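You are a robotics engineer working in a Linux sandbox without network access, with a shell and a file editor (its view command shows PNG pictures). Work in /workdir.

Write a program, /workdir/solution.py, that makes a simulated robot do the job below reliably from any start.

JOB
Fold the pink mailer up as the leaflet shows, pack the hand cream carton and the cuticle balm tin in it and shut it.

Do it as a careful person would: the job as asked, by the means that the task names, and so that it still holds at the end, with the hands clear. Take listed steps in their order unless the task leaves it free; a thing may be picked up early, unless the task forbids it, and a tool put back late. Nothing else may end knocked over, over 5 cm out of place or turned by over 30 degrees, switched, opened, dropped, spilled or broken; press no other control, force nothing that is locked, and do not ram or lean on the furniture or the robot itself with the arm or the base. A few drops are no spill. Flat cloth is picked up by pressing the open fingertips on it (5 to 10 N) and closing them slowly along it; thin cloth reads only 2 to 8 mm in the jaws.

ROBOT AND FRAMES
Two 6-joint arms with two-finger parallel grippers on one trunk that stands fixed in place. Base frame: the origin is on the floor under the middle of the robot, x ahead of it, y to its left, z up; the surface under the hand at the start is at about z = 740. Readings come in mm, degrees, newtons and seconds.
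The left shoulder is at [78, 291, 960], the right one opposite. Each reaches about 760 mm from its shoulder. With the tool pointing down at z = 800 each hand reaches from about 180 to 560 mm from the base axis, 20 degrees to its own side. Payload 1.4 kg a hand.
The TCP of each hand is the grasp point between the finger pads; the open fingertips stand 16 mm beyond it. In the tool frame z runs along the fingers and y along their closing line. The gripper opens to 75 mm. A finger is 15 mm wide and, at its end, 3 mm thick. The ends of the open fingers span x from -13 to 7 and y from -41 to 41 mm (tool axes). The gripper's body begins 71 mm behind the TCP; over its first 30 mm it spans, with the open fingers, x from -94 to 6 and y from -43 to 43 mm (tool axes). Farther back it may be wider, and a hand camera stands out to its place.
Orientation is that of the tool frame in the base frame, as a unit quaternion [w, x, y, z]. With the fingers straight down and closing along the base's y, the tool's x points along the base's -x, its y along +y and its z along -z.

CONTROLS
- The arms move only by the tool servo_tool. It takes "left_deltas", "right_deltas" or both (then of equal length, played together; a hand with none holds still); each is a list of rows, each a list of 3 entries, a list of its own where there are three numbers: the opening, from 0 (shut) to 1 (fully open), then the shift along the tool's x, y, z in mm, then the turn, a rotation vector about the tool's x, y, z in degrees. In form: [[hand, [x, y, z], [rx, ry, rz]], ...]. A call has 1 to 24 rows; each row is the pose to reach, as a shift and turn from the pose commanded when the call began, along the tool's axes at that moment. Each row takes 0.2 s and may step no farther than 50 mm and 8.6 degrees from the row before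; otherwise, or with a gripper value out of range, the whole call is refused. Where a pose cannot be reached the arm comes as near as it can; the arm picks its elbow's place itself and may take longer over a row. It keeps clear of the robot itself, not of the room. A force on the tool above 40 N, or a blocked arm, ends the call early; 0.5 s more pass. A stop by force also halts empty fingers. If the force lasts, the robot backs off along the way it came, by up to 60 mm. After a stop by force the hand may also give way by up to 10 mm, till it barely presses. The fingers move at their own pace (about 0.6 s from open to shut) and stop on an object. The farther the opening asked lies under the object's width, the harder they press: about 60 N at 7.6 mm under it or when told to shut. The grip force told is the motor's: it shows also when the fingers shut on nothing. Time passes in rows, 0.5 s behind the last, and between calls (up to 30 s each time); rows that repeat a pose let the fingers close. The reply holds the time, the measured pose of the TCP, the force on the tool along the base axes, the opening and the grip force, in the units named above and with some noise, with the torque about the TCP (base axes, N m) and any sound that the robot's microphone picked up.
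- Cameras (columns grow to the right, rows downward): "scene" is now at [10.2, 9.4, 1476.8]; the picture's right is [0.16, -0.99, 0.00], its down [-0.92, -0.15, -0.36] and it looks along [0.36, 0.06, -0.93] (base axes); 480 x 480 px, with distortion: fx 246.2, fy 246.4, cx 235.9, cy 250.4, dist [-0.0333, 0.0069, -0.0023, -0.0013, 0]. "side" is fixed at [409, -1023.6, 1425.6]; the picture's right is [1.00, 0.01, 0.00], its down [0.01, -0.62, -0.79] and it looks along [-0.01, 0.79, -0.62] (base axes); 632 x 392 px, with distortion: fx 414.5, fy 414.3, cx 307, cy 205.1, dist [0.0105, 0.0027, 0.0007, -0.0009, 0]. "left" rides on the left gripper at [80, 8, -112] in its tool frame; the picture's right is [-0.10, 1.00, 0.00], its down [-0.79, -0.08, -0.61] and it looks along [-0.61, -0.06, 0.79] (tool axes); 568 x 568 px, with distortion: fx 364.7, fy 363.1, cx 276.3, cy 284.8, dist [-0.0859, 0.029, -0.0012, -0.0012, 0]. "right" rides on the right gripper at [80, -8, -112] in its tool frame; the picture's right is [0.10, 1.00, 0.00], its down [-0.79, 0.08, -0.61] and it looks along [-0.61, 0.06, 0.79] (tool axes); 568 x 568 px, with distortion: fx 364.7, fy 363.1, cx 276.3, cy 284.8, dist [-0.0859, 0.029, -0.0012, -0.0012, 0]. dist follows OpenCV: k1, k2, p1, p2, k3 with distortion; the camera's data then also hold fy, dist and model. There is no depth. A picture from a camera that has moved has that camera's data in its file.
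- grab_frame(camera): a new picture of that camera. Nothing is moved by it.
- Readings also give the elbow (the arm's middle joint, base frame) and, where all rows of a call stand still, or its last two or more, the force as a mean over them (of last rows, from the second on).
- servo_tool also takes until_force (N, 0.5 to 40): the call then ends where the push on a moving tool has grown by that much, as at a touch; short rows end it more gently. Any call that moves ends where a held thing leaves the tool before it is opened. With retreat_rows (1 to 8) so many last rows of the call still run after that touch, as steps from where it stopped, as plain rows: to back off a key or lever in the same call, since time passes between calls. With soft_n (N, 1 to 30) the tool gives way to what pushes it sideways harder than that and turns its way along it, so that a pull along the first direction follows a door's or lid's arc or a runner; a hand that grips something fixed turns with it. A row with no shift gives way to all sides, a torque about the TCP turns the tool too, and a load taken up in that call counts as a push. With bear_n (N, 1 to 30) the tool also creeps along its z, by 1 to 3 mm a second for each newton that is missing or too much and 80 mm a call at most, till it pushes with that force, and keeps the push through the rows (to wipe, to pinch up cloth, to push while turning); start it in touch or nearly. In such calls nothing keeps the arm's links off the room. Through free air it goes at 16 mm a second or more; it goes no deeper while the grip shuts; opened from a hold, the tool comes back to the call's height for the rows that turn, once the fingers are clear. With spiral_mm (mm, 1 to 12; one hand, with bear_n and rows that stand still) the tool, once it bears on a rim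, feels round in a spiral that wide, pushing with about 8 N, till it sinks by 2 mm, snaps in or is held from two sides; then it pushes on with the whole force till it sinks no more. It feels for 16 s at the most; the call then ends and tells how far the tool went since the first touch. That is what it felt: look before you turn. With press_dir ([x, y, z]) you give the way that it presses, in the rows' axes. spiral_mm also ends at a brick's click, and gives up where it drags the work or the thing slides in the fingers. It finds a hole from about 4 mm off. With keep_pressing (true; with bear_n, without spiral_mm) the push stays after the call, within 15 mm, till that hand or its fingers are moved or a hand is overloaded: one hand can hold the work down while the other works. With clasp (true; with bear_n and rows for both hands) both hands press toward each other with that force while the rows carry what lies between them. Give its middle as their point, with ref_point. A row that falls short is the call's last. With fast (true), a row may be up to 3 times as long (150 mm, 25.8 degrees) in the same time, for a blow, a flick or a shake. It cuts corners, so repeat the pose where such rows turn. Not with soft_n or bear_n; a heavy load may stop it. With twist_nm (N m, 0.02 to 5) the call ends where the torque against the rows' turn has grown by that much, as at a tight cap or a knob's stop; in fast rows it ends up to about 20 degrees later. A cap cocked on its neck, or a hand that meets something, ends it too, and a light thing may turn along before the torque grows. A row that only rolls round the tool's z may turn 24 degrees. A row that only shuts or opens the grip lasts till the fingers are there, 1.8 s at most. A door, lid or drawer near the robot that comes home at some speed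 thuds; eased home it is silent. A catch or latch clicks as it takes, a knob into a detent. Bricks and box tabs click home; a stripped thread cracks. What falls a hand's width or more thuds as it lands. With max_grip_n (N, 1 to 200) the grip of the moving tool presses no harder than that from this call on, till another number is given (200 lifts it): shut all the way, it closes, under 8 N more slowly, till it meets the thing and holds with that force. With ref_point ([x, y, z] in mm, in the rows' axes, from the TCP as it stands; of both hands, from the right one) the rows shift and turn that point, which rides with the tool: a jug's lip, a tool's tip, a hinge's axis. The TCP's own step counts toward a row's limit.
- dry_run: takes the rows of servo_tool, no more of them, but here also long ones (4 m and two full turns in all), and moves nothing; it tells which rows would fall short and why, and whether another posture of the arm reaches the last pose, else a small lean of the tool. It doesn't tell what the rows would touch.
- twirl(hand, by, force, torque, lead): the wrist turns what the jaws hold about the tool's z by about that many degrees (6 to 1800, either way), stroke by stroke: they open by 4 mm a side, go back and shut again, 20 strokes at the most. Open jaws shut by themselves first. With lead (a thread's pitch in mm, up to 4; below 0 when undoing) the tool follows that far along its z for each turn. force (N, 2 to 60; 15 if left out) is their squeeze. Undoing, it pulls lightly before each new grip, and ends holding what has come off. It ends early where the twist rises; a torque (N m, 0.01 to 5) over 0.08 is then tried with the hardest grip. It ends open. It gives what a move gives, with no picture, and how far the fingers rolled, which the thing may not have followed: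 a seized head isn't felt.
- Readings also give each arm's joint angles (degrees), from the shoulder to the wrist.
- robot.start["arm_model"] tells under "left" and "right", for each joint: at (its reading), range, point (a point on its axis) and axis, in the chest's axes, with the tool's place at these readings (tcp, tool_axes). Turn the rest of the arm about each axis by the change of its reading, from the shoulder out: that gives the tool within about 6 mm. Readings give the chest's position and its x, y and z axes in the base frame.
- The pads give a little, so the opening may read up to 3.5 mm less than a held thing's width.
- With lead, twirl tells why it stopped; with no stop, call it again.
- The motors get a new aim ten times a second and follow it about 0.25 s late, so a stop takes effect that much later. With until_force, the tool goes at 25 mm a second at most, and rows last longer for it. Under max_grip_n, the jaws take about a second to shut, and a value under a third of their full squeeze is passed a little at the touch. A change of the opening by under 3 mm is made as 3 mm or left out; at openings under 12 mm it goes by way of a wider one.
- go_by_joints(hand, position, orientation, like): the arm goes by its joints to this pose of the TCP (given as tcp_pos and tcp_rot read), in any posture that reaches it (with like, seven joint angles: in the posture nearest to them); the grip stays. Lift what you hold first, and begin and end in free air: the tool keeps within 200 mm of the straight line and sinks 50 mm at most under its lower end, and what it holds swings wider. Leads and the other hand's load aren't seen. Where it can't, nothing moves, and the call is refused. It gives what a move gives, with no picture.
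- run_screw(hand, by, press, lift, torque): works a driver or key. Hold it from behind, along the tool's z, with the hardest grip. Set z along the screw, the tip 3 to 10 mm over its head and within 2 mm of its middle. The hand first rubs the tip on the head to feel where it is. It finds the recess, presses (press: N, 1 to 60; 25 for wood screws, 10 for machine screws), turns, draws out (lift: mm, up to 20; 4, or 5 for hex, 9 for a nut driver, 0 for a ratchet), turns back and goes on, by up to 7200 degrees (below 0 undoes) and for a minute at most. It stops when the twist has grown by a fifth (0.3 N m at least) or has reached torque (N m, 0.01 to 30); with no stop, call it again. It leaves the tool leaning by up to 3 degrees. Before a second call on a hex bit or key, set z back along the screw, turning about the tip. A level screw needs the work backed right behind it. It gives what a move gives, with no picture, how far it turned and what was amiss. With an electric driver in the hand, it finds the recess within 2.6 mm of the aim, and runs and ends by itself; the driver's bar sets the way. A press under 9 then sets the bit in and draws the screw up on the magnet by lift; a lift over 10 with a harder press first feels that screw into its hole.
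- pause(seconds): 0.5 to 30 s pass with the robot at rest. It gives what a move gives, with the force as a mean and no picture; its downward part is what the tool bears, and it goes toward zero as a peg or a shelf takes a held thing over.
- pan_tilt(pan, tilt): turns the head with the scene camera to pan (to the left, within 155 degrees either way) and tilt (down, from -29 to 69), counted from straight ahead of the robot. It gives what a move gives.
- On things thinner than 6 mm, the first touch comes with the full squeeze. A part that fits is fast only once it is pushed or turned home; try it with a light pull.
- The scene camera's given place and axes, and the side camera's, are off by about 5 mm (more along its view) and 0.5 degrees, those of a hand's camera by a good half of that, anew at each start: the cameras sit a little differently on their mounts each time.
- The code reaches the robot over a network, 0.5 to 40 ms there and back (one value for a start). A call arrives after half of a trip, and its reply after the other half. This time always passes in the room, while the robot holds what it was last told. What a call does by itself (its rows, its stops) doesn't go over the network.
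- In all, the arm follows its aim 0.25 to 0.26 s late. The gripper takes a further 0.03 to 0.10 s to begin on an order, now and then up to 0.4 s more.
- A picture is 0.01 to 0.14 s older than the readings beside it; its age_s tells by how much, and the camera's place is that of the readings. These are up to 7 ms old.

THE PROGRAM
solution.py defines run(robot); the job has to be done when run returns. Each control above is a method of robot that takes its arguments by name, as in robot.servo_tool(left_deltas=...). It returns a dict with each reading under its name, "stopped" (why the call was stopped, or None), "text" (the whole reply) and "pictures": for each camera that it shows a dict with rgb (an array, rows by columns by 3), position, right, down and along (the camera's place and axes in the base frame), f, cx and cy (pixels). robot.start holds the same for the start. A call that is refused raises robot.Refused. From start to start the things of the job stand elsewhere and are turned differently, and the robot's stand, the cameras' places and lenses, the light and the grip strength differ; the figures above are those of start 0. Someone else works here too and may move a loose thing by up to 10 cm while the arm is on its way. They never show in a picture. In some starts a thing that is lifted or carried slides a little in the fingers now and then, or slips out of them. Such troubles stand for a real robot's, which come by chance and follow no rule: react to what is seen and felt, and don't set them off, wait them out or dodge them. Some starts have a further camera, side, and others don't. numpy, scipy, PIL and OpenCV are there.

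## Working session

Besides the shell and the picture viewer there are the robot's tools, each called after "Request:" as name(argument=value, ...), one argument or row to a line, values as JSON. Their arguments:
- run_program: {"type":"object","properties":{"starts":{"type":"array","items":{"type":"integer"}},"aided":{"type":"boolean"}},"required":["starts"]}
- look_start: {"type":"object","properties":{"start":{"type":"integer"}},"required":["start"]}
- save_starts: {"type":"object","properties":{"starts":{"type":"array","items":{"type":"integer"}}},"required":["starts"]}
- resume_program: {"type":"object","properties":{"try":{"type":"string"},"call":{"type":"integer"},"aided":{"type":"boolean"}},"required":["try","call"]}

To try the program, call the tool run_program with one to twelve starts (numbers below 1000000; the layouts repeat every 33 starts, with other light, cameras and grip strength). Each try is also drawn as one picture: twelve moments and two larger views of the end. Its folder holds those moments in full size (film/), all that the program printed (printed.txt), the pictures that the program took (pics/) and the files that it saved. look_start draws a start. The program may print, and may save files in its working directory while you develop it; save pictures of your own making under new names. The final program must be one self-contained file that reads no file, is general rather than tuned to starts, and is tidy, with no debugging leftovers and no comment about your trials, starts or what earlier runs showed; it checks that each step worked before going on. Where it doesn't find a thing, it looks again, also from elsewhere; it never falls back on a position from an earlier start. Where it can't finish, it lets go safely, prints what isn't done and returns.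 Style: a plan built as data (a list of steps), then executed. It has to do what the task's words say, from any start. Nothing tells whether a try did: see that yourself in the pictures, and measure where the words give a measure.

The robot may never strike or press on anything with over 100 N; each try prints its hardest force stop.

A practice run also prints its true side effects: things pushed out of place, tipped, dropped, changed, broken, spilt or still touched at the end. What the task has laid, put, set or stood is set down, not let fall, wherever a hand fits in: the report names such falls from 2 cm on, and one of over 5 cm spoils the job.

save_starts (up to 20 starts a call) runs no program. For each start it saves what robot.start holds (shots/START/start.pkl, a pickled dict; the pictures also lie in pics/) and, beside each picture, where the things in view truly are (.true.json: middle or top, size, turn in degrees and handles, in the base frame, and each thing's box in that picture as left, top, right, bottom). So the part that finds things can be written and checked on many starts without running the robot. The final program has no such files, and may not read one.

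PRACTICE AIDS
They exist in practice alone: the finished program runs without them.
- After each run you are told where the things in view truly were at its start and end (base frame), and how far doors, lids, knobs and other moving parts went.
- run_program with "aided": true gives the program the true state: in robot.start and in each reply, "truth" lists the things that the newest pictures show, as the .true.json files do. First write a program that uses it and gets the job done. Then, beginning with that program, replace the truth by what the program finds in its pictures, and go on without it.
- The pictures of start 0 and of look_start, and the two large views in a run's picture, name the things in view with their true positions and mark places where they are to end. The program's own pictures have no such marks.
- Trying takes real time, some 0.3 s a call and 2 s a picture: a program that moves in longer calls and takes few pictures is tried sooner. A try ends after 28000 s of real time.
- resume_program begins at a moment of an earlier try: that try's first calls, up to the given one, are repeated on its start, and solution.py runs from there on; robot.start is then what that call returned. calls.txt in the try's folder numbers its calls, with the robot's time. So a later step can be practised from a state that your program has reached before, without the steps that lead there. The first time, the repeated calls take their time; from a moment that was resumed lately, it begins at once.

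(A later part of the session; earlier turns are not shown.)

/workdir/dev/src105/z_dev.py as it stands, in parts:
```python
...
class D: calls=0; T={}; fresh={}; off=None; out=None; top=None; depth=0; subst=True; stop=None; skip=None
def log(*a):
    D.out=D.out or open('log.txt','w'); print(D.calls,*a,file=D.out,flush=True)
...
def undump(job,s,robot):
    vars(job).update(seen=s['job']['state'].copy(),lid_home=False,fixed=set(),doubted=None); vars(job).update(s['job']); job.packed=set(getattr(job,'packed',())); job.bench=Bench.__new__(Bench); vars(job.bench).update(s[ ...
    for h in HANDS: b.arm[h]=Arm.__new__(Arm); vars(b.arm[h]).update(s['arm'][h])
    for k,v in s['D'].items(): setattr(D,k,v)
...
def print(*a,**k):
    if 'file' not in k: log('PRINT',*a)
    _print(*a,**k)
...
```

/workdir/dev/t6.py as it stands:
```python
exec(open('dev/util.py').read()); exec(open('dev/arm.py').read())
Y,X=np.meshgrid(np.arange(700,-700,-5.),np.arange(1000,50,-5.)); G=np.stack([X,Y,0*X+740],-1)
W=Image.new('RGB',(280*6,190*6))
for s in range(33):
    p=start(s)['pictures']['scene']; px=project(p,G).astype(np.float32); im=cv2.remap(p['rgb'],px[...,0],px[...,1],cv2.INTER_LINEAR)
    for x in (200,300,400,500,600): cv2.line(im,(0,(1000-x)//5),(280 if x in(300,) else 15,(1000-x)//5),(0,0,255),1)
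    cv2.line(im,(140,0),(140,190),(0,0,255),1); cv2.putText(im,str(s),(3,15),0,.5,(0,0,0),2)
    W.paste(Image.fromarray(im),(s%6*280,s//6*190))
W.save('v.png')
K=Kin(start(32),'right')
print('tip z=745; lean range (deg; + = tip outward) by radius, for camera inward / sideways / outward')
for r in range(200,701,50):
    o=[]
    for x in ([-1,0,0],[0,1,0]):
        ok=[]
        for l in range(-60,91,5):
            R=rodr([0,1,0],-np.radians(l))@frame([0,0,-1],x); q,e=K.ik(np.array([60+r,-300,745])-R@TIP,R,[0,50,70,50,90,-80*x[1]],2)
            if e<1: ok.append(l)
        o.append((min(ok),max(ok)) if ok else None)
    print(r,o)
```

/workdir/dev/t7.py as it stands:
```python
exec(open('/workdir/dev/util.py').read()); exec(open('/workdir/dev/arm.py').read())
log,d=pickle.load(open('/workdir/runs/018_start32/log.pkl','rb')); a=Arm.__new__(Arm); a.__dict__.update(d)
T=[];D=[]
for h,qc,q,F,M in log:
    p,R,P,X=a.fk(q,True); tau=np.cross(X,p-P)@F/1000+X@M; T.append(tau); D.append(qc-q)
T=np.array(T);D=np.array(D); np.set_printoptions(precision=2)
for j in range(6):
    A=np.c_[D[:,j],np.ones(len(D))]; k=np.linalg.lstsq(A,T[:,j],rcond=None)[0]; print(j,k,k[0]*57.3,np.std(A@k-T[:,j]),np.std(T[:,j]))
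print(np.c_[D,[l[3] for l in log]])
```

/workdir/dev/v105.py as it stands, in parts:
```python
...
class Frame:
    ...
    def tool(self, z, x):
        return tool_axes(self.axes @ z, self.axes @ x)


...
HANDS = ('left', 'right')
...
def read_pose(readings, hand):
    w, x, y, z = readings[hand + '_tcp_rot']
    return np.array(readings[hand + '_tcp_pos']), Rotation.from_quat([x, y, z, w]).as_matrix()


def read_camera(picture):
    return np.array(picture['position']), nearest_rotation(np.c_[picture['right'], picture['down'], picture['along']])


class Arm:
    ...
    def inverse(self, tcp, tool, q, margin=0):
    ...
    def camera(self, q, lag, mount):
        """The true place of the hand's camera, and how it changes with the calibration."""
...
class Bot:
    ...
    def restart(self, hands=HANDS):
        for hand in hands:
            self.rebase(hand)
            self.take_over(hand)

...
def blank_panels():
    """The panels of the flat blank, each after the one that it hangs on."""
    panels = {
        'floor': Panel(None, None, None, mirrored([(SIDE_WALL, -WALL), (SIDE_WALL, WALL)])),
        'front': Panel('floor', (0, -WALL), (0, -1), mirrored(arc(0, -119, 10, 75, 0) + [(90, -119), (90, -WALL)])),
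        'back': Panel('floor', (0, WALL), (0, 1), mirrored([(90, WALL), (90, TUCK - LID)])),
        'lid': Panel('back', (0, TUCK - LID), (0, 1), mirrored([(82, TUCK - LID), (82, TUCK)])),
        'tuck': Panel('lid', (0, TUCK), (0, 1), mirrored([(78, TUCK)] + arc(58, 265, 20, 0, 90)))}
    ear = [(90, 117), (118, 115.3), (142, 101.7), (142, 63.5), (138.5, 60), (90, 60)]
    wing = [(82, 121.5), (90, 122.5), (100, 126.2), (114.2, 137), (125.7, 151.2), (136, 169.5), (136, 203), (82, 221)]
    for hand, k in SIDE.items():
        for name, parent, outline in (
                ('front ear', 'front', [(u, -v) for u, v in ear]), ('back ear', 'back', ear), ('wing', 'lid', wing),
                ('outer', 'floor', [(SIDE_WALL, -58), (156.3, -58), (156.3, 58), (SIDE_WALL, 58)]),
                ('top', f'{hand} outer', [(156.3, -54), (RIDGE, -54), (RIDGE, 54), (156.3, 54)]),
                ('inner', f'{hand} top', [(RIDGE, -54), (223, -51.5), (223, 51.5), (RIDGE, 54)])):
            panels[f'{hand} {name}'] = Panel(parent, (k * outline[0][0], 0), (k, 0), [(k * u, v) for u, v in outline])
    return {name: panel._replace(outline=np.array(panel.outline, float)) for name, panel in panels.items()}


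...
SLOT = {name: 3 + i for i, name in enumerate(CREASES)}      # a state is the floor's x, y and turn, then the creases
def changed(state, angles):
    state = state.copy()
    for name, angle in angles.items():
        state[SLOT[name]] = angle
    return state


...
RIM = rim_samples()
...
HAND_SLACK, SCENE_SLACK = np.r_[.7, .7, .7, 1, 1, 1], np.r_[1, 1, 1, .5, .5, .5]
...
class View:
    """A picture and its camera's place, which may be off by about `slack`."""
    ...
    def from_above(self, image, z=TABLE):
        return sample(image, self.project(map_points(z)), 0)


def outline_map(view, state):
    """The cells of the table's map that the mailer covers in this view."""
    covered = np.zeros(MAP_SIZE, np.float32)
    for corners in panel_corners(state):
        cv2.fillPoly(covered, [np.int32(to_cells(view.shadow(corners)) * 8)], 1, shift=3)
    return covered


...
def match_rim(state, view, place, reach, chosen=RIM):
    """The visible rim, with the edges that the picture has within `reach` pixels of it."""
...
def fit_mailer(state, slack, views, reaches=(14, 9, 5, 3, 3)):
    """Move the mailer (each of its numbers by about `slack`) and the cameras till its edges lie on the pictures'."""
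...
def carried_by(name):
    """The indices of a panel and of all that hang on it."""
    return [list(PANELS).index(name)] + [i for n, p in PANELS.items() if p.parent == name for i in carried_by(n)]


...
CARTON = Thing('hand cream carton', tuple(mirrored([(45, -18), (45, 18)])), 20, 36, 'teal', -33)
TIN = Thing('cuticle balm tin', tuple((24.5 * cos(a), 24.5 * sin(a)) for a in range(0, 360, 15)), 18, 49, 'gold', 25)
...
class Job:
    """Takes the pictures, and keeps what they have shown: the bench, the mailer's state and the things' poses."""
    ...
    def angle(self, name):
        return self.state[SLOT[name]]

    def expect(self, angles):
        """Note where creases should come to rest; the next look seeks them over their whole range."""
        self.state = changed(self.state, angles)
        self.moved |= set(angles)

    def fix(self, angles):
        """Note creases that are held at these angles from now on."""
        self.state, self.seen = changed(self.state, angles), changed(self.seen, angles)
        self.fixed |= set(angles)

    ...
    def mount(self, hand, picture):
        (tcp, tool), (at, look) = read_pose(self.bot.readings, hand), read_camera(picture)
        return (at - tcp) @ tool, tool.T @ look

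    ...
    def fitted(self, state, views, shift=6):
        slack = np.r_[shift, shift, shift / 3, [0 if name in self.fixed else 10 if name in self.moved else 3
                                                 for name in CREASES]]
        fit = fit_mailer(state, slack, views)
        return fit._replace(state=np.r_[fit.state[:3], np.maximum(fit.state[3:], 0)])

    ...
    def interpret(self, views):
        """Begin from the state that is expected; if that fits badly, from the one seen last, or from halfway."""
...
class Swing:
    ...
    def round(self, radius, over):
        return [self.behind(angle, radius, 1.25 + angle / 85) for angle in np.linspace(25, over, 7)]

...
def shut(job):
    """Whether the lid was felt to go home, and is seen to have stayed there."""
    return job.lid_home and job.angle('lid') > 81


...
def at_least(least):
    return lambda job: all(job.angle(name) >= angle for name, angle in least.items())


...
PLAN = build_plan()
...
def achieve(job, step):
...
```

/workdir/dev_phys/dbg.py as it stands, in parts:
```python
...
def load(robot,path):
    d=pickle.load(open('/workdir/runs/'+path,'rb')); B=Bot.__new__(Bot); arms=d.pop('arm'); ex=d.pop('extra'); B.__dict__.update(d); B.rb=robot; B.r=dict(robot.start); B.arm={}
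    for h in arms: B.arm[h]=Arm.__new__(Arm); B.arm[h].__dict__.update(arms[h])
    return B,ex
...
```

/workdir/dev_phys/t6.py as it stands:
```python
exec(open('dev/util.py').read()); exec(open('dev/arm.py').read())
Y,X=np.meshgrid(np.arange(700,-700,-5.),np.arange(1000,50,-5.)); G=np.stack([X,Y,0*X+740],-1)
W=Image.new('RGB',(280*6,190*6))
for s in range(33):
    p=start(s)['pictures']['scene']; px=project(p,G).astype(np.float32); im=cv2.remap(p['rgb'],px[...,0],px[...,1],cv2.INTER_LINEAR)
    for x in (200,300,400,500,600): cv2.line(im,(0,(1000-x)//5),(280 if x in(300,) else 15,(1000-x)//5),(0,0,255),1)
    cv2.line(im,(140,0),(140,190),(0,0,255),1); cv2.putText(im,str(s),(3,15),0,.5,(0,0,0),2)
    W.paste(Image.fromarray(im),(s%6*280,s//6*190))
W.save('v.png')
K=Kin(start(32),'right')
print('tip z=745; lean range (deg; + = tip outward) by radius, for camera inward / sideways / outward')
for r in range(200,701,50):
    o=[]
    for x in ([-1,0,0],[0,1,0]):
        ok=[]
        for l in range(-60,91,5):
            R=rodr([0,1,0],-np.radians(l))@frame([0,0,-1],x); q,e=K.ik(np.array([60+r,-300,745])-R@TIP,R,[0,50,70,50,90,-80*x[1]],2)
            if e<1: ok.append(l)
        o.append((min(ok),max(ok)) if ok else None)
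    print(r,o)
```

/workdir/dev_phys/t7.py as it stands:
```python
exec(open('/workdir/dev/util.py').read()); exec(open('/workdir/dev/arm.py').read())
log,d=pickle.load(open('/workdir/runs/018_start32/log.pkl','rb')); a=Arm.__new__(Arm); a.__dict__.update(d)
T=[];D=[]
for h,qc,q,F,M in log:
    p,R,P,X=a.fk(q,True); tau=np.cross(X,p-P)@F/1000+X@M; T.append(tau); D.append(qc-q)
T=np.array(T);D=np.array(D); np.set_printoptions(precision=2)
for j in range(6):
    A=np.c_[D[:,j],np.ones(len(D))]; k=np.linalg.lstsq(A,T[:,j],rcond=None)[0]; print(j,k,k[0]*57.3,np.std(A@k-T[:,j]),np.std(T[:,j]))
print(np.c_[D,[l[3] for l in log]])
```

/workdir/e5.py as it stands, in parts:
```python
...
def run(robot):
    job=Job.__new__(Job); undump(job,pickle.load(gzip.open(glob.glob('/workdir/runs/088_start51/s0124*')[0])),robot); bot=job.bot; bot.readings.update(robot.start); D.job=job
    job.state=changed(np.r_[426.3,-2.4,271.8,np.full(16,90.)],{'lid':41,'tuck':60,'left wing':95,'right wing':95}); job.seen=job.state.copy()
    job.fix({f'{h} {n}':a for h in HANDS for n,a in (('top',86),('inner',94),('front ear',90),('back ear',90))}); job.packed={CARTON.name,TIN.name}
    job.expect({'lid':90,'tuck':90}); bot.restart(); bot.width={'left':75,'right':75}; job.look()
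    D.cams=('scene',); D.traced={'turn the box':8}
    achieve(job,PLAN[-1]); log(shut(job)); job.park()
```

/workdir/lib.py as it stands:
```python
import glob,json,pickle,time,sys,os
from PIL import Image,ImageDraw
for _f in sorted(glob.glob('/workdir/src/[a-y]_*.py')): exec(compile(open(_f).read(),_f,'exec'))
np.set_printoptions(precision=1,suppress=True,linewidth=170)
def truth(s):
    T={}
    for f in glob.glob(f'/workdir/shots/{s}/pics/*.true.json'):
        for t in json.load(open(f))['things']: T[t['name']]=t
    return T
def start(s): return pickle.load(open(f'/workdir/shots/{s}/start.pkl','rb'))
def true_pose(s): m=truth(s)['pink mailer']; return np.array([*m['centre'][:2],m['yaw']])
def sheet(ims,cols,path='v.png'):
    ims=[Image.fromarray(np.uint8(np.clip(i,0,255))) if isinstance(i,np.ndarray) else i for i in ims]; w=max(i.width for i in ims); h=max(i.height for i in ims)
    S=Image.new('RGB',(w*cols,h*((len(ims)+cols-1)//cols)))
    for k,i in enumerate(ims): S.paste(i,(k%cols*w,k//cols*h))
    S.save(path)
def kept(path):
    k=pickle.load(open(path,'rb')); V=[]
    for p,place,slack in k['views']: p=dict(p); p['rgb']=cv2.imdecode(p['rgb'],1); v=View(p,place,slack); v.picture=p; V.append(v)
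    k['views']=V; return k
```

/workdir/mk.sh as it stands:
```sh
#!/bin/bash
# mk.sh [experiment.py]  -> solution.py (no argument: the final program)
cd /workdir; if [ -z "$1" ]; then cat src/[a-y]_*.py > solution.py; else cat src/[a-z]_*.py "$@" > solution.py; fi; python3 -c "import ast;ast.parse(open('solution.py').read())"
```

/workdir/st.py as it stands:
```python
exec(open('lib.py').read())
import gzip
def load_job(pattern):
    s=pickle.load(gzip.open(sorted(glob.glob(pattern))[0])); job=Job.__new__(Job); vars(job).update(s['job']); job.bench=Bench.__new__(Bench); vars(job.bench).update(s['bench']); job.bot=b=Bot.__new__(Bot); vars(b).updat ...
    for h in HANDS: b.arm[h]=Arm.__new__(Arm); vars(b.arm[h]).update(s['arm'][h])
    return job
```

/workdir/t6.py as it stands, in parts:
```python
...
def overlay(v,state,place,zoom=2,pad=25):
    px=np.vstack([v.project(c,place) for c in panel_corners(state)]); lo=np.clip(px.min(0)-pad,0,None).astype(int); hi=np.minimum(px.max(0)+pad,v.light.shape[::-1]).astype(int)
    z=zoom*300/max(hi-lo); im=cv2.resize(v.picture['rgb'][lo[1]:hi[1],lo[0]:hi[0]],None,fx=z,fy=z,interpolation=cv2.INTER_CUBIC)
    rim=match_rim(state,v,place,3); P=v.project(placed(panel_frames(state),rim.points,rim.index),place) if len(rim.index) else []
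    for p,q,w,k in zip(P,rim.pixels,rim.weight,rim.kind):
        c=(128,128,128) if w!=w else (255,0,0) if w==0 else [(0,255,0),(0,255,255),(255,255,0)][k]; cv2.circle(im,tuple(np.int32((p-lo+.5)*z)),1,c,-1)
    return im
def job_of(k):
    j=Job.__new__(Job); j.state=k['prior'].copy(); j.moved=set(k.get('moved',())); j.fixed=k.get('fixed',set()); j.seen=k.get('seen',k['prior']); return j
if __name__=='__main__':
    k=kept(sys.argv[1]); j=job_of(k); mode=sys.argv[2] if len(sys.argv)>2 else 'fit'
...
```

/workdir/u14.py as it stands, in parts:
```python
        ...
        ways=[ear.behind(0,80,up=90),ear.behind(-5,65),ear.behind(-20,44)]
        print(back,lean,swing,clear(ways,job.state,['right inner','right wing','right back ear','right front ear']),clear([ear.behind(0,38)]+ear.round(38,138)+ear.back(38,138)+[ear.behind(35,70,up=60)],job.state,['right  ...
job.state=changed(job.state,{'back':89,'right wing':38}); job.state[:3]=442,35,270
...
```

View /workdir/v.png

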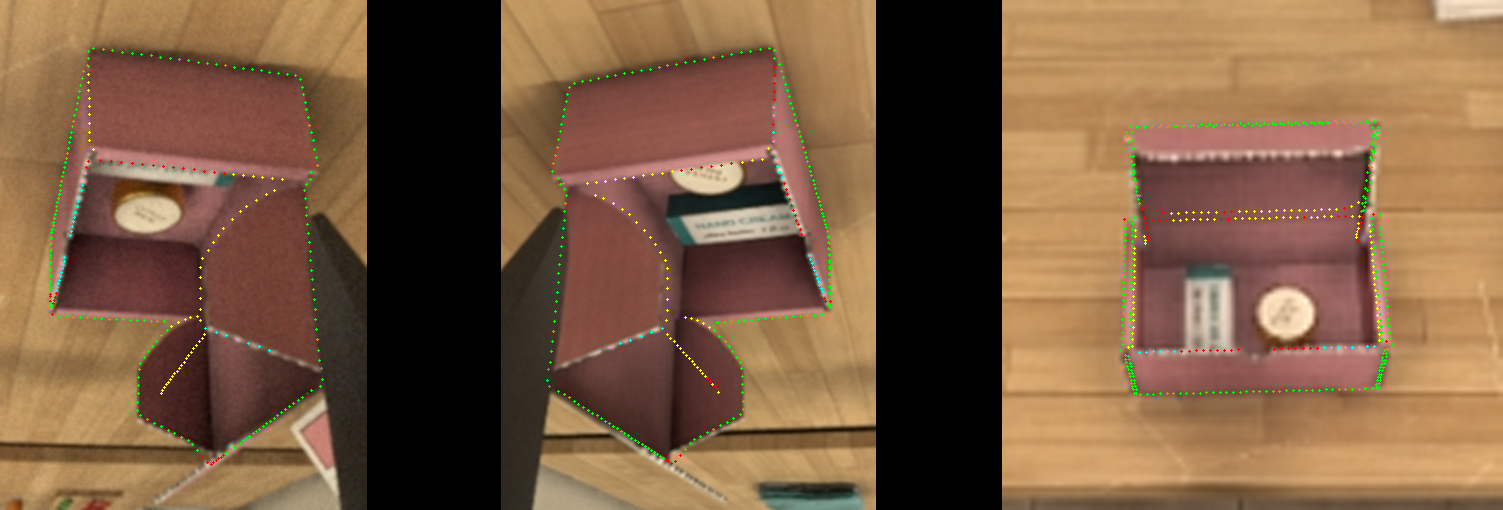

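```bash
cd /workdir && cat > u15.py <<'E'
# replay looks of an unaided run from its pictures
exec(open('st.py').read())
from t6 import overlay
def views_of(job,run,ns):
    V=[]
    for n,c in zip(ns,('left','right','scene')):
        p=json.load(open(f'runs/{run}/pics/{n}_{c}.json')); p=p.get('camera',p) if isinstance(p.get('camera'),dict) else p; p['rgb']=np.array(Image.open(f'runs/{run}/pics/{n}_{c}.png').convert('RGB'))
        if c=='scene': v=View(p,job.scene_place,SCENE_SLACK)
        else:
            arm=job.bot.arm[c]; s0=start(1000); (tcp,tool),(at,look)=read_pose(s0,c),read_camera(s0['pictures'][c]); mount=((at-tcp)@tool,tool.T@look)
            at,look=read_camera(p); tool=look@mount[1].T; q,e=arm.inverse(at-tool@mount[0],tool,job.bot.aim_q[c]); v=View(p,arm.camera(q,0,mount)[0],3*HAND_SLACK)
        v.picture=p; V.append(v)
    return V
if __name__=='__main__':
    job=load_job('runs/106_start83/s0071*')
    job.state=changed(np.r_[428,-7,273,np.full(16,90.)],{'lid':0,'tuck':22,'left wing':95,'right wing':95}); job.seen=job.state.copy()
    job.fix({f'{h} {n}':a for h in HANDS for n,a in (('top',86),('inner',94),('front ear',90),('back ear',90))})
    ims=[]
    for ns,ex in (((622,623,624),{}),((639,640,641),{'tuck':68,'lid':0}),((657,658,659),{'lid':40}),((685,686,687),{'lid':90,'tuck':90})):
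        V=views_of(job,'105_start83',ns); job.expect(ex); job.interpret(V); print(ns,job.state[:7])
        f=fit_mailer(job.state,np.r_[.01,np.zeros(18)],V); ims+=[overlay(v,job.state,p,1.3) for v,p in zip(V,f.places)]
    sheet(ims[3:9],3)
E
cat runs/105_start83/pics/639_left.json; python3 u15.py
```

```text
{"position": [324.4, 351.2, 1013.2], "right": [0.9644, 0.2642, 0.0086], "down": [0.1074, -0.4211, 0.9006], "along": [0.2416, -0.8676, -0.4344], "f": 364.7, "cx": 276.3, "cy": 284.8, "fy": 363.1, "dist": [-0.0859, 0.029, -0.0012, -0.0012, 0], "model": "radial", "age_s": 0.124}(622, 623, 624) [437.6   0.2 269.8  89.9  89.1   0.   21.6]
(639, 640, 641) [439.8   1.  270.1  89.6  89.1   4.   54.4]
(657, 658, 659) [438.1   1.  269.8  90.1  92.3  37.5  57.2]
(685, 686, 687) [458.8   3.5 259.5  89.2  92.1  53.3  48.8]
```

```bash
cd /workdir && cat > e8.py <<'E'
D.subst=False
def begin(robot,lid,tuck,pose=(437.6,.2,269.8),src='106_start83/s0071'):
    job=Job.__new__(Job); undump(job,pickle.load(gzip.open(glob.glob(f'/workdir/runs/{src}*')[0])),robot); bot=job.bot; bot.readings.update(robot.start); D.job=job
    job.state=changed(np.r_[pose,np.full(16,90.)],{'lid':lid,'tuck':tuck,'left wing':95,'right wing':95}); job.seen=job.state.copy()
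    job.fix({f'{h} {n}':a for h in HANDS for n,a in (('top',86),('inner',94),('front ear',90),('back ear',90))}); job.packed={CARTON.name,TIN.name}
    bot.restart(); bot.width={'left':75,'right':75}; job.look(); return job
def finish(job,first):
    try:
        for step in PLAN[[s.name for s in PLAN].index(first):]: achieve(job,step)
    except Trouble as e: log('FAILED',e)
    log('shut',shut(job))
E
cat > x.py <<'E'
def run(robot):
    job=begin(robot,0,22); D.cams=('scene','right'); D.traced={'fold the tuck':4,'shut the lid':3}
    PLAN[-1]=PLAN[-1]._replace(tries=1); PLAN[-3]=PLAN[-3]._replace(done=at_least({'tuck':45}))
    finish(job,'fold the tuck flap')
E
./mk.sh e8.py x.py
```

```text
(no output)
```

Request:
resume_program(
  try="105_start83",
  call=581,
  aided=true,
)

```text
start 83: the program ran to its end; ended at 1216 s after 261 calls; force stops 0; side effects: none; picture: runs/107_start83/film.png
truly, at the start (base frame, mm): pink mailer middle [462.0, -70.0, 741.0], turned 116.0 degrees; hand cream carton middle [389.0, 368.0, 750.0], turned 140.0 degrees; pink mailer inside top [459.0, -72.0, 743.0], turned 116.0 degrees; cuticle balm tin middle [323.0, -374.0, 749.0], turned 11.0 degrees; pink mailer left lid wing middle [353.0, -242.0, 741.0], turned to 0.0 degrees (shut 90.0, open 0.0); pink mailer left back ear middle [436.0, -212.0, 741.0], turned to 0.0 degrees (shut 90.0, open 0.0); pink mailer lid middle [306.0, -148.0, 741.0], turned to -0.0 degrees (shut 90.0, open 0.0); pink mailer right back ear middle [334.0, -6.0, 741.0], turned to 0.0 degrees (shut 90.0, open 0.0); pink mailer right inner wall middle [376.0, 104.0, 741.0], turned to 0.0 degrees (shut 90.0, open 0.0); pink mailer right lid wing middle [259.0, -54.0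, 741.0], turned to 0.0 degrees (shut 90.0, open 0.0); pink mailer tuck flap middle [232.0, -184.0, 741.0], turned to -0.0 degrees (shut 90.0, open 0.0); pink mailer right wall top middle [391.0, 73.0, 741.0], turned to 0.0 degrees (shut 90.0, open 0.0); pink mailer back wall middle [383.0, -109.0, 741.0], turned to -0.0 degrees (shut 90.0, open 0.0); pink mailer right outer wall middle [407.0, 42.0, 741.0], turned to -0.0 degrees (shut 90.0, open 0.0); pink mailer left outer wall middle [518.0, -182.0, 741.0], turned to -0.0 degrees (shut 90.0, open 0.0); pink mailer left wall top middle [533.0, -213.0, 741.0], turned to 0.0 degrees (shut 90.0, open 0.0)
truly, at the end (base frame, mm): pink mailer middle [434.0, 4.0, 741.0], turned -90.0 degrees; hand cream carton middle [432.0, 40.0, 753.0], turned -180.0 degrees; cuticle balm tin middle [430.0, -23.0, 752.0], turned 72.0 degrees; pink mailer left wall top middle [434.0, 94.0, 805.0], turned to 87.4 degrees (shut 90.0, open 0.0); pink mailer right wall top middle [434.0, -86.0, 804.0], turned to 92.9 degrees (shut 90.0, open 0.0); pink mailer left front ear middle [402.0, 94.0, 772.0], turned to 89.5 degrees (shut 90.0, open 0.0); pink mailer left outer wall middle [434.0, 98.0, 773.0], turned to 89.6 degrees (shut 90.0, open 0.0); pink mailer right outer wall middle [434.0, -89.0, 773.0], turned to 89.6 degrees (shut 90.0, open 0.0); pink mailer left inner wall middle [434.0, 91.0, 774.0], turned to 92.0 degrees (shut 90.0, open 0.0); pink mailer left lid wing middle [435.0, 83.0, 779.0], turned to 98.2 degrees (shut 90.0, open 0.0); pink mailer right inner wall middle [434.0, -82.0, 773.0], turned to 86.4 degrees (shut 90.0, open 0.0); pink mailer right lid wing middle [435.0, -76.0, 779.0], turned to 95.5 degrees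 (shut 90.0, open 0.0); pink mailer left back ear middle [465.0, 94.0, 771.0], turned to 89.5 degrees (shut 90.0, open 0.0); pink mailer right back ear middle [465.0, -86.0, 771.0], turned to 89.5 degrees (shut 90.0, open 0.0); pink mailer lid middle [435.0, 4.0, 802.0], turned to 91.5 degrees (shut 90.0, open 0.0); pink mailer front wall middle [377.0, 4.0, 773.0], turned to 89.4 degrees (shut 90.0, open 0.0)
truly, parts that move: pink mailer left lid wing turns from 90 (shut) to 0 (open) degrees: 0 at the start, 0 to 165.6 on the way, 98.2 at the end; pink mailer left back ear turns from 90 (shut) to 0 (open) degrees: 0 at the start, -13.2 to 145 on the way, 89.5 at the end; pink mailer lid turns from 90 (shut) to 0 (open) degrees: -0 at the start, -5.3 to 91.5 on the way, 91.5 at the end; pink mailer right back ear turns from 90 (shut) to 0 (open) degrees: 0 at the start, -13.2 to 145.4 on the way, 89.5 at the end; pink mailer right inner wall turns from 90 (shut) to 0 (open) degrees: 0 at the start, 0 to 135.1 on the way, 86.4 at the end; pink mailer right lid wing turns from 90 (shut) to 0 (open) degrees: 0 at the start, 0 to 161 on the way, 95.5 at the end; pink mailer tuck flap turns from 90 (shut) to 0 (open) degrees: -0 at the start, -0 to 114.9 on the way, 88.1 at the end; pink mailer right wall top turns from 90 (shut) to 0 (open) degrees: 0 at the start, -3.1 to 94.1 on the way, 92.9 at the end
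```

```bash
cd /workdir; cat > sh.sh <<'E'
#!/bin/bash
grep -v refine runs/$1*/log.txt | sed -E 's/ (front|back|L[FB]E|R[FB]E|[LR][OTIW])[=~][-0-9]+(\([-+0-9]+\))?//g; s/ +/ /g; s/\[ /[/g' | cut -c1-200
E
chmod +x sh.sh; ./sh.sh 107
```

```text
79 look 0.7s [438.1 -0.1 270.2] err[0.1 0.3 -0.4] tuck=21
79 STEP fold the tuck flap t=1057
82 > [438.1 -0.1 270.2] tuck=21 | r[200 -66 174] d[1.4 1.2 4.3] w75
85 > [438.1 -0.1 270.2] tuck=21 | r[166 -56 150] d[0.4 1.4 4.6] w75
88 > [438.1 -0.1 270.2] tuck=21 | r[133 -45 124] d[1.6 2.2 4.2] w75
91 > [438.1 -0.1 270.2] tuck=21 | r[123 -42 118] d[0.5 2.1 3.8] w75
95 > [438.1 -0.1 270.2] tuck=21 | r[97 -14 91] d[1 -3.7 2.4] w21
98 > [438.1 -0.1 270.2] tuck=21 | r[92 -6 84] d[2 -3.1 2.2] w8
101 > [438.1 0.9 270.2] tuck=21 | r[94 -7 65] d[-9.4 17.2 23.2] w8
104 > [438.1 0.9 270.2] tuck=21 | r[94 -9 62] d[-38.3 55.8 60.7] w9
107 > [438.1 0.9 270.2] tuck=21 | r[94 -9 62] d[-38.2 55.4 60.6] w9
110 > [438.1 0.9 270.2] tuck=21 | r[94 -9 62] d[-38.1 55.4 60.6] w9
113 > [438.1 0.9 270.2] tuck=21 | r[94 -9 62] d[-38.2 55.4 60.6] w9
116 > [438.1 0.9 270.2] tuck=21 | r[94 -9 62] d[-38.2 55.4 60.6] w9
119 > [438.1 0.9 270.2] tuck=21 | r[94 -9 62] d[-38.3 55.4 60.6] w9
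122 > [438.1 0.9 270.2] tuck=23 | r[94 -9 62] d[-38.3 55.4 60.6] w9
125 > [438.1 0.9 270.2] tuck=40 | r[95 -9 62] d[-37.8 55.5 60.6] w9
128 > [438.1 0.9 270.2] tuck=61 | r[95 -9 62] d[-37.8 55.7 60.7] w9
131 > [438.1 0.9 270.2] tuck=81 | l[-13 28 180] d[-0.8 2.1 6.9] w2 r[94 -9 62] d[-38.2 55.7 60.7] w9
134 > [438.1 0.9 270.2] tuck=81 | l[-13 28 180] d[-0.9 2 6.8] w2 r[94 -9 62] d[-38.2 55.7 60.7] w9
137 > [438.1 0.9 270.2] tuck=81 | l[-13 28 180] d[-1 2 6.8] w2 r[94 -9 62] d[-38.3 55.7 60.7] w9
140 > [438.1 0.9 270.2] tuck=81 | l[-13 28 180] d[-1 2 6.7] w2 r[94 -9 62] d[-38.3 55.7 60.7] w9
143 > [438.1 0.9 270.2] lid=5 tuck=74 | l[-11 21 169] d[6.9 10.3 32.3] w20 r[94 -9 62] d[-38.4 55.7 60.4] w9
146 > [438.1 0.9 270.2] lid=5 tuck=72 | l[-11 20 168] d[8 11.3 35.1] w25 r[94 -9 62] d[-38.4 55.7 60.4] w9
149 > [438.1 0.9 270.2] lid=6 tuck=87 | l[-11 12 158] d[10.7 17.1 36.6] w36 r[94 -9 62] d[-38.4 55.8 60.3] w9
152 > [438.1 0.9 270.2] lid=7 tuck=106 | l[-11 9 151] d[12.6 20.1 35.9] w36 r[94 -9 62] d[-38.4 55.8 60.3] w9
156 > [438.1 0.9 270.2] tuck=64 | l[-9 -10 185] d[2.9 5.3 -0.1] w36 r[94 -9 62] d[-38.5 55.7 60.3] w9
159 > [438.1 0.9 270.2] tuck=62 | r[94 -9 62] d[-38.6 55.7 60.4] w9
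162 > [438.1 0.9 270.2] tuck=62 | r[94 -9 62] d[-38.6 55.7 60.4] w9
165 > [438.1 0.9 270.2] tuck=62 | r[94 -9 62] d[-38.6 55.7 60.3] w9
168 > [439.1 1.9 270.2] tuck=62 | r[92 -7 68] d[1.2 -6.5 -7.9] w8
171 > [439.1 1.9 270.2] tuck=62 | r[128 -23 124] d[-1.6 4.1 -3.9] w8
174 > [439.1 1.9 270.2] tuck=62 | r[161 -41 149] d[-1.9 -2.7 -6.5] w29
177 > [439.1 1.9 270.2] tuck=62 | r[192 -57 171] d[-2.9 -2.4 -6.7] w49
180 > [439.1 1.9 270.2] tuck=62 |
183 > [439.1 1.9 270.2] tuck=62 |
188 look 1.4s [439.1 1.9 270.2] err[-0.3 0. -0.3] lid~3 tuck=62
188 STEP bend the lid forwards t=1114
204 look 1.2s [439.1 1.9 270.2] err[-0.4 0.2 -0.4] lid~37 tuck=62(+3)
204 STEP shut the lid t=1149
207 > [439.1 1.9 270.2] lid=39 tuck=62 | r[206 -74 181] d[0.4 -0.4 4.2] w75
210 > [439.1 1.9 270.2] lid=39 tuck=62 | r[183 -63 163] d[0.4 2.2 4.9] w75
213 > [439.1 1.9 270.2] lid=39 tuck=62 | r[158 -56 144] d[0.1 1.4 4.7] w75
216 > [439.1 1.9 270.2] lid=39 tuck=62 | r[131 -46 125] d[-0.4 2.2 5.1] w75
219 > [439.1 1.9 270.2] lid=39 tuck=62 | r[123 -42 118] d[0.3 2.8 4.6] w75
223 > [439.1 1.9 270.2] lid=39 tuck=62 | r[106 -10 97] d[2.6 -5.7 1.7] w35
226 > [439.1 1.9 270.2] lid=39 tuck=62 | r[93 15 84] d[1.9 -3.2 2.6] w9
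229 > [439.1 1.9 270.2] lid=39 tuck=62 | r[92 16 66] d[-0.2 3.5 7.7] w9
232 > [439.1 1.9 270.2] lid=39 tuck=62 | r[93 14 63] d[-28.5 44.2 52.4] w10
235 > [439.1 1.9 270.2] lid=39 tuck=62 | r[93 13 62] d[-38.1 57.5 64.5] w10
238 > [439.1 1.9 270.2] lid=39 tuck=62 | r[93 13 62] d[-38 57.3 64.3] w10
241 > [439.1 1.9 270.2] lid=39 tuck=62 | l[-71 -95 184] d[0.3 0.2 4.6] w60 r[93 13 62] d[-38 57.3 64.3] w10
244 > [439.1 1.9 270.2] lid=39 tuck=62 | l[-4 -40 189] d[-1.3 -0.6 2.1] w60 r[93 13 62] d[-38 57.2 64.2] w10
247 > [439.1 1.9 270.2] lid=41 tuck=66 | l[20 -27 142] d[1.5 -2.5 3.2] w60 r[93 13 61] d[-38.1 57.3 64.2] w10
250 > [439.1 1.9 270.2] lid=41 tuck=67 | l[20 -26 143] d[0.6 -4.4 2.6] w60 r[93 13 61] d[-38.1 57.3 64.2] w10
253 > [439.1 1.9 270.2] lid=47 tuck=66 | l[17 -39 127] d[1.3 4.8 8.6] w60 r[93 13 61] d[-38.1 57.3 64.2] w10
256 > [439.1 1.9 270.2] lid=52 tuck=62 | l[18 -42 119] d[1.1 6.1 5.3] w57 r[93 13 61] d[-38.1 57.3 64.2] w10
259 > [439.1 1.9 270.2] lid=53 tuck=72 | l[17 -37 116] d[-2.6 -6.2 4.5] w51 r[93 13 61] d[-38.1 57.3 64.2] w10
262 > [439.1 1.9 270.2] lid=53 tuck=90 | l[18 -32 114] d[-0.8 -12.9 -7.9] w44 r[93 13 62] d[-38.1 57.3 64.3] w10
265 > [439.1 2.9 270.2] lid=53 tuck=108 | l[19 -27 114] d[1.4 -13.6 -8.1] w34 r[94 13 61] d[-38.1 57.3 64.2] w10
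268 > [439.1 2.9 270.2] lid=54 tuck=112 | l[19 -26 112] d[2.2 -12.9 -8.7] w34 r[94 13 61] d[-38.1 57.3 64.2] w10
271 > [439.1 2.9 270.2] lid=60 tuck=115 | l[19 -31 102] d[4 -8.9 -4.9] w31 r[94 13 61] d[-38.2 57.4 64.2] w10
274 > [439.1 2.9 270.2] lid=72 tuck=114 | l[19 -36 83] d[8 -3.1 6 ] w32 r[94 13 61] d[-38.2 57.4 64.2] w10
277 > [439.1 2.9 270.2] lid=72 tuck=112 | l[19 -37 84] d[2.9 -8.7 -5.9] w32 r[94 13 61] d[-38.2 57.4 64.2] w10
280 > [439.1 2.9 270.2] lid=75 tuck=102 | l[19 -40 82] d[1.6 -6.2 -3.5] w32 r[94 13 61] d[-38.2 57.4 64.2] w10
283 > [439.1 2.9 270.2] lid=74 tuck=100 | l[19 -41 82] d[2.4 4.4 0.9] w38 r[94 13 61] d[-38.2 57.4 64.2] w10
286 > [439.1 2.9 270.2] lid=77 tuck=99 | l[18 -47 80] d[7.1 15.9 15.6] w41 r[94 13 61] d[-38.2 57.4 64.2] w10
289 > [439.1 2.9 270.2] lid=80 tuck=98 | l[15 -61 76] d[4.4 11.8 10.8] w60 r[94 13 62] d[-38.3 57.3 64.3] w10
292 > [439.1 2.9 270.2] lid=92 tuck=88 | l[14 -65 56] d[13.8 18.5 22 ] w60 r[94 13 61] d[-38.4 57.4 64.2] w10
295 > [439.1 2.9 270.2] lid=92 tuck=88 | l[14 -66 54] d[24.8 29.5 41.5] w60 r[94 13 61] d[-38.3 57.6 64.1] w10
299 > [439.1 2.9 270.2] lid=92 tuck=88 | l[17 -65 74] d[-6.4 -4.4 -11.2] w60 r[94 13 61] d[-38.4 57.4 64.2] w10
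302 > [439.1 2.9 270.2] lid=92 tuck=88 | l[21 -63 124] d[-2.1 -1.4 -8.3] w60 r[94 13 61] d[-38.4 57.4 64.2] w10
305 > [439.1 2.9 270.2] lid=92 tuck=88 | l[21 -63 124] d[-2 -1.3 -8.3] w60 r[92 16 66] d[-6.5 4.9 7.4] w9
308 > [439.1 2.9 270.2] lid=92 tuck=88 | l[21 -63 124] d[-1.9 -1.2 -8.2] w60 r[116 4 105] d[-1.3 2.1 -3.5] w9
311 > [439.1 2.9 270.2] lid=92 tuck=88 | l[21 -63 124] d[-1.9 -1.2 -8.1] w60 r[129 -3 122] d[-0.6 1 -5.5] w9
315 > [439.1 2.9 270.2] lid=92 tuck=88 | l[-45 -45 142] d[0.7 2.4 -2.4] w63 r[154 -22 141] d[-1.8 0.8 -3.1] w24
318 > [439.1 2.9 270.2] lid=92 | l[-109 -38 160] d[-0.3 4.4 -1.3] w66 r[180 -37 159] d[-1.7 2.7 -2.3] w39
321 > [439.1 2.9 270.2] lid=92 | l[-164 -48 178] d[-0.1 3.3 -0.7] w69 r[202 -55 177] d[-2.4 1.5 -1.5] w55
324 > [439.1 2.9 270.2] lid=92 |
327 > [439.1 2.9 270.2] lid=92 |
332 look 1.4s [439.1 2.9 270.2] err[0.6 0. -0.3] lid=92 tuck~90
332 shut True
```

```bash
cd /workdir; head -c 1500 t7.py; echo; head -c 1200 t8.py; ls runs/*/k*_look.pkl | wc -l; cat ed.py
```

```text
# regression of interpret over kept looks
__name__='m'; exec(open('t6.py').read())
import multiprocessing as mp; __name__='__main__'
def one(f):
    k=kept(f)
    if k.get('true') is None: return
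    j=job_of(k); got=[]; fit=j.fitted
    j.fitted=lambda *a,**kw:got.append(fit(*a,**kw)) or got[-1]; c=time.process_time()
    try: j.interpret(k['views']); bad=''
    except Trouble: bad='BAD'
    b=next((g for g in got if g.state is j.state),max(got,key=lambda g:g.matched)); e=np.nan_to_num(b.state-k['true']); e[2]=wrap(e[2])
    for h in HANDS: e[SLOT[h+' inner']]+=e[SLOT[h+' top']]; e[SLOT[h+' top']]=0
    wrong=np.abs(e)>np.r_[6,6,2,np.full(16,9)]
    return f[5:],b.share,bad,[(n,round(x)) for n,x,w in zip(['x','y','yaw']+CREASES,e,wrong) if w],time.process_time()-c
fs=sorted(f for p in sys.argv[1:] for f in glob.glob(f'runs/{p}*/k*_look.pkl')); cv2.setNumThreads(1)
R=[r for r in mp.Pool(2).map(one,fs) if r]
print(len(R),'share pct',np.percentile([r[1] for r in R if not r[2] and not r[3]],[0,2,10,50,90])*100,'time',np.mean([r[4] for r in R]))
for r in R:
    if r[2] or r[3] or r[1]<.65: print(r[0],'%.2f'%r[1],r[2],r[3])

import traceback; exec(open('/workdir/lib.py').read()); exec(open('/workdir/fk.py').read())
Arm.give=lambda s,q,p:np.zeros(6)
for thing,yaw in ((CARTON,60),(CARTON,90),(CARTON,0),(TIN,0)):
  for x in (165,180,195,215,240):
    row=''
    for y in range(10,560,60):
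        r=Fake(9); job=Job(r); job.park(); job.state=np.r_[400,0,0,np.zeros(16)]; job.things={thing.name:np.array([x,y,yaw],float)}; job.view=lambda *a:None
        globals()['search_thing']=lambda v,b,t,p,*a:(p,1)
        try:
            g=next(grasps(job,thing,(20,35,5,45,-10,-25,50),(0,28) if thing is CARTON else (0,)),None)
            if g: pick(job,thing,*g); row+='G'
            else: slide_thing(job,thing); row+='s'
            if any('#' in k[1] for k in r.found): row=row[:-1]+'#'
        except Trouble as e: row+='G' if 'grip missed' in str(e) else 'r' if 'out of' in str(e) else traceback.extract_tb(e.__traceback__)[1].name[0].upper()+str(traceback.extract_tb(e.__traceback__)[1].lineno%100)
        row+=' '
    print(thing.name[-3:],yaw,x,row)
1749
def sub(f,a,b,n=1):
    import glob; f=glob.glob('/workdir/src/'+f+'_*')[0] if len(f)==1 else f
    s=open(f).read(); assert a in s,(f,a); open(f,'w').write(s.replace(a,b) if n==0 else s.replace(a,b,n))
def cut(f,start,end,new):
    import glob; f=glob.glob('/workdir/src/'+f+'_*')[0] if len(f)==1 else f
    s=open(f).read(); i=s.index(start); j=s.index(end,i) if end else len(s); open(f,'w').write(s[:i]+new+s[j:])
```

```bash
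cd /workdir && time python3 t7.py 104 099 2>&1 | tail -30; cat > u16.py <<'E'
# score curves of the tuck crease in looks after the tuck fold
__name__='m'; exec(open('t6.py').read())
import multiprocessing as mp; __name__='__main__'
def one(f):
    k=kept(f)
    if k.get('true') is None or 'tuck' not in k['moved'] or k['prior'][SLOT['tuck']]!=68: return
    j=job_of(k); V=k['views']; fit=j.fitted(j.state,V); st=fit.state
    seen=[v.from_above(v.card) for v in V]; chosen=RIM[np.isin(RIM[:,4],carried_by('tuck'))]; S=[]
    for a in range(0,121,5):
        t=changed(st,{'tuck':a}); S.append([np.nansum(np.where(r.weight==0,-.3,r.weight)) for r in [match_rim(t,v,v.place,3,chosen) for v in V]]+[sum((outline_map(v,t)*c).sum()/8 for v,c in zip(V,seen))])
    S=np.array(S); S[:,3]-=S[-1,3]; tot=S.sum(1); j.interpret(V); tr=k['true'][SLOT['tuck']]; i=int(round(np.nan_to_num(tr,nan=60)/5))
    return f'{f[5:22]} true {tr:.0f} est {j.angle("tuck"):.0f} lid {j.angle("lid"):.0f} best {5*tot.argmax()} at true {S[i]} at best {S[tot.argmax()]} at 120 {S[-1]}'
fs=sorted(f for p in sys.argv[1:] for f in sorted(glob.glob(f'runs/{p}*/k0[5-9]*_look.pkl'))); cv2.setNumThreads(1)
for r in mp.Pool(2).map(one,fs):
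    if r: print(r)
E
python3 u16.py 104 099 088 085 107
```

```text
Still running in the background as job /tmp/bash_jobs.1000/89a8fd92248a (pid 18157).
```

```bash
cat /tmp/bash_jobs.1000/89a8fd92248a/stdout /tmp/bash_jobs.1000/89a8fd92248a/stderr
```

```text
736 share pct [72.  77.2 80.3 89.5 97.1] time 2.2156162973845097
104_start73/k0727_look.pkl 0.75  [('tuck', 80)]
104_start73/k0744_look.pkl 0.76  [('tuck', 81)]
085_start35/k0578 true 67 est 66 lid 3 best 65 at true [ 61.6  58.2  67.2 110. ] at best [ 61.6  58.2  67.2 110. ] at 120 [36.8 31.8 54.6  0. ]
085_start36/k0642 true 64 est 64 lid 2 best 65 at true [53.1 47.9 67.3 41.1] at best [53.1 47.9 67.3 41.1] at 120 [32.2 32.7 55.7  0. ]
085_start38/k0614 true 66 est 66 lid 2 best 65 at true [61.1 67.6 67.3 85.3] at best [61.1 67.6 67.3 85.3] at 120 [34.5 39.2 56.4  0. ]
085_start39/k0600 true 67 est 66 lid 2 best 65 at true [ 55.6  65.7  69.6 126.4] at best [ 55.6  65.7  69.6 126.4] at 120 [30.2 39.4 57.7  0. ]
085_start41/k0581 true 66 est 65 lid 2 best 65 at true [46.2 52.3 66.3 71.4] at best [46.2 52.3 66.3 71.4] at 120 [25.9 34.2 57.7  0. ]
085_start43/k0601 true 67 est 66 lid 3 best 65 at true [ 41.8  60.5  67.3 104.6] at best [ 41.8  60.5  67.3 104.6] at 120 [14.4 37.2 58.2  0. ]
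085_start44/k0597 true 66 est 64 lid 3 best 65 at true [30.8 60.1 68.6 59.9] at best [30.8 60.1 68.6 59.9] at 120 [ 8.8 35.9 57.7  0. ]
085_start45/k0595 true 62 est 62 lid 2 best 60 at true [39.6 49.  69.6 72.5] at best [39.6 49.  69.6 72.5] at 120 [22.3 29.9 57.5  0. ]
085_start46/k0597 true 62 est 63 lid 2 best 60 at true [38.2 33.2 69.6 57.3] at best [38.2 33.2 69.6 57.3] at 120 [20.7 35.1 57.7  0. ]
088_start30/k0632 true 60 est 60 lid 2 best 60 at true [20.4 44.4 70.6 42.2] at best [20.4 44.4 70.6 42.2] at 120 [ 5.5 36.8 56.3  0. ]
088_start31/k0612 true 63 est 63 lid 2 best 60 at true [33.8 34.3 64.3 32.6] at best [35.4 12.9 63.3 74. ] at 120 [12.6 25.6 58.2  0. ]
099_start48/k0622 true 62 est 62 lid 2 best 60 at true [59.8 64.  69.3 48.6] at best [59.8 64.  69.3 48.6] at 120 [30.2 37.1 52.8  0. ]
099_start61/k0654 true 64 est 64 lid 2 best 65 at true [42.6 52.3 68.6 88.5] at best [42.6 52.3 68.6 88.5] at 120 [22.  36.3 57.4  0. ]
099_start62/k0675 true 65 est 65 lid 2 best 65 at true [46.8 61.1 67.3 70.7] at best [46.8 61.1 67.3 70.7] at 120 [26.9 38.5 55.8  0. ]
099_start63/k0641 true 64 est 64 lid 2 best 65 at true [35.8 59.1 69.3 33.1] at best [35.8 59.1 69.3 33.1] at 120 [10.3 35.2 57.7  0. ]
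099_start64/k0607 true 70 est 69 lid 3 best 70 at true [ 57.9  68.   69.9 107.1] at best [ 57.9  68.   69.9 107.1] at 120 [23.6 38.3 57.7  0. ]
099_start65/k0587 true 67 est 66 lid 3 best 65 at true [ 46.2  60.8  67.6 124.5] at best [ 46.2  60.8  67.6 124.5] at 120 [26.1 38.2 59.   0. ]
099_start66/k0617 true nan est 62 lid 3 best 60 at true [52.4 60.1 68.9 58.7] at best [52.4 60.1 68.9 58.7] at 120 [35.1 37.1 56.   0. ]
099_start67/k0580 true 64 est 64 lid 2 best 65 at true [56.8 63.4 69.6 50.5] at best [56.8 63.4 69.6 50.5] at 120 [34.1 35.3 55.8  0. ]
099_start68/k0614 true 69 est 68 lid 3 best 65 at true [64.7 63.4 66.6 76.5] at best [ 53.8  59.1  65.3 109.6] at 120 [38.3 38.  58.2  0. ]
099_start69/k0604 true 68 est 67 lid 2 best 65 at true [58.5 53.4 66.2 16.9] at best [ 60.1  67.   66.2 102.8] at 120 [33.2 39.7 56.2  0. ]
099_start70/k0612 true 65 est 64 lid 2 best 65 at true [65.9 61.1 69.3 70.2] at best [65.9 61.1 69.3 70.2] at 120 [35.8 41.6 54.8  0. ]
104_start101/k058 true 66 est 65 lid 3 best 65 at true [63.7 62.4 66.3 95.3] at best [63.7 62.4 66.3 95.3] at 120 [41.4 35.  57.1  0. ]
104_start103/k058 true 55 est 55 lid 2 best 120 at true [ 10.6   0.8  65.3 -24.4] at best [40.5 33.1 56.7  0. ] at 120 [40.5 33.1 56.7  0. ]
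104_start103/k060 true 68 est 67 lid 2 best 65 at true [62.8 59.3 67.4 51.4] at best [47.6 65.9 66.4 94.2] at 120 [39.5 38.6 55.5  0. ]
104_start71/k0584 true 67 est 67 lid 2 best 65 at true [ 69.5  63.7  68.6 100.8] at best [ 69.5  63.7  68.6 100.8] at 120 [40.8 39.9 57.1  0. ]
104_start72/k0589 true 59 est 59 lid 2 best 60 at true [20.9 46.7 69.9 30.9] at best [20.9 46.7 69.9 30.9] at 120 [ 9.8 33.1 57.7  0. ]
104_start73/k0727 true 57 est 136 lid 3 best 120 at true [-7.  14.6 69.6 11.3] at best [18.6 34.2 53.9  0. ] at 120 [18.6 34.2 53.9  0. ]
104_start74/k0578 true nan est 52 lid 1 best 55 at true [28.4 44.5 67.3 10.8] at best [16.1 36.6 67.3 81.6] at 120 [36.2 37.4 54.9  0. ]
104_start74/k0600 true nan est 66 lid 3 best 65 at true [16.6 33.9 67.6 51.2] at best [50.4 64.7 68.9 94.4] at 120 [23.5 40.3 56.8  0. ]
104_start75/k0610 true 64 est 63 lid 3 best 60 at true [47.4 60.4 68.3 32.5] at best [36.8 53.8 68.3 70.1] at 120 [37.6 38.5 57.9  0. ]
104_start82/k0558 true 65 est 64 lid 2 best 60 at true [59.6 56.8 69.6 30.8] at best [53.9 45.6 68.3 53.1] at 120 [34.8 36.2 57.2  0. ]
104_start84/k0632 true 64 est 64 lid 2 best 65 at true [52.8 63.  68.8 53. ] at best [52.8 63.  68.8 53. ] at 120 [26.9 37.2 54.   0. ]
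104_start88/k0595 true 62 est 62 lid 2 best 60 at true [51.6 33.  65.6 51.2] at best [51.6 33.  65.6 51.2] at 120 [34.1 30.1 55.2  0. ]
104_start93/k0605 true 67 est 67 lid 2 best 65 at true [ 56.5  66.   68.6 114.9] at best [ 56.5  66.   68.6 114.9] at 120 [32.1 39.  56.   0. ]
104_start99/k0656 true 56 est 56 lid 2 best 120 at true [ 12.2  23.3  68.  -40. ] at best [33.4 31.  56.9  0. ] at 120 [33.4 31.  56.9  0. ]
104_start99/k0678 true 68 est 67 lid 2 best 65 at true [57.6 56.6 69.6 64.6] at best [ 51.2  61.9  68.3 101.8] at 120 [31.1 40.  56.   0. ]

real	14m22.914s
user	28m11.638s
sys	0m6.017s
```

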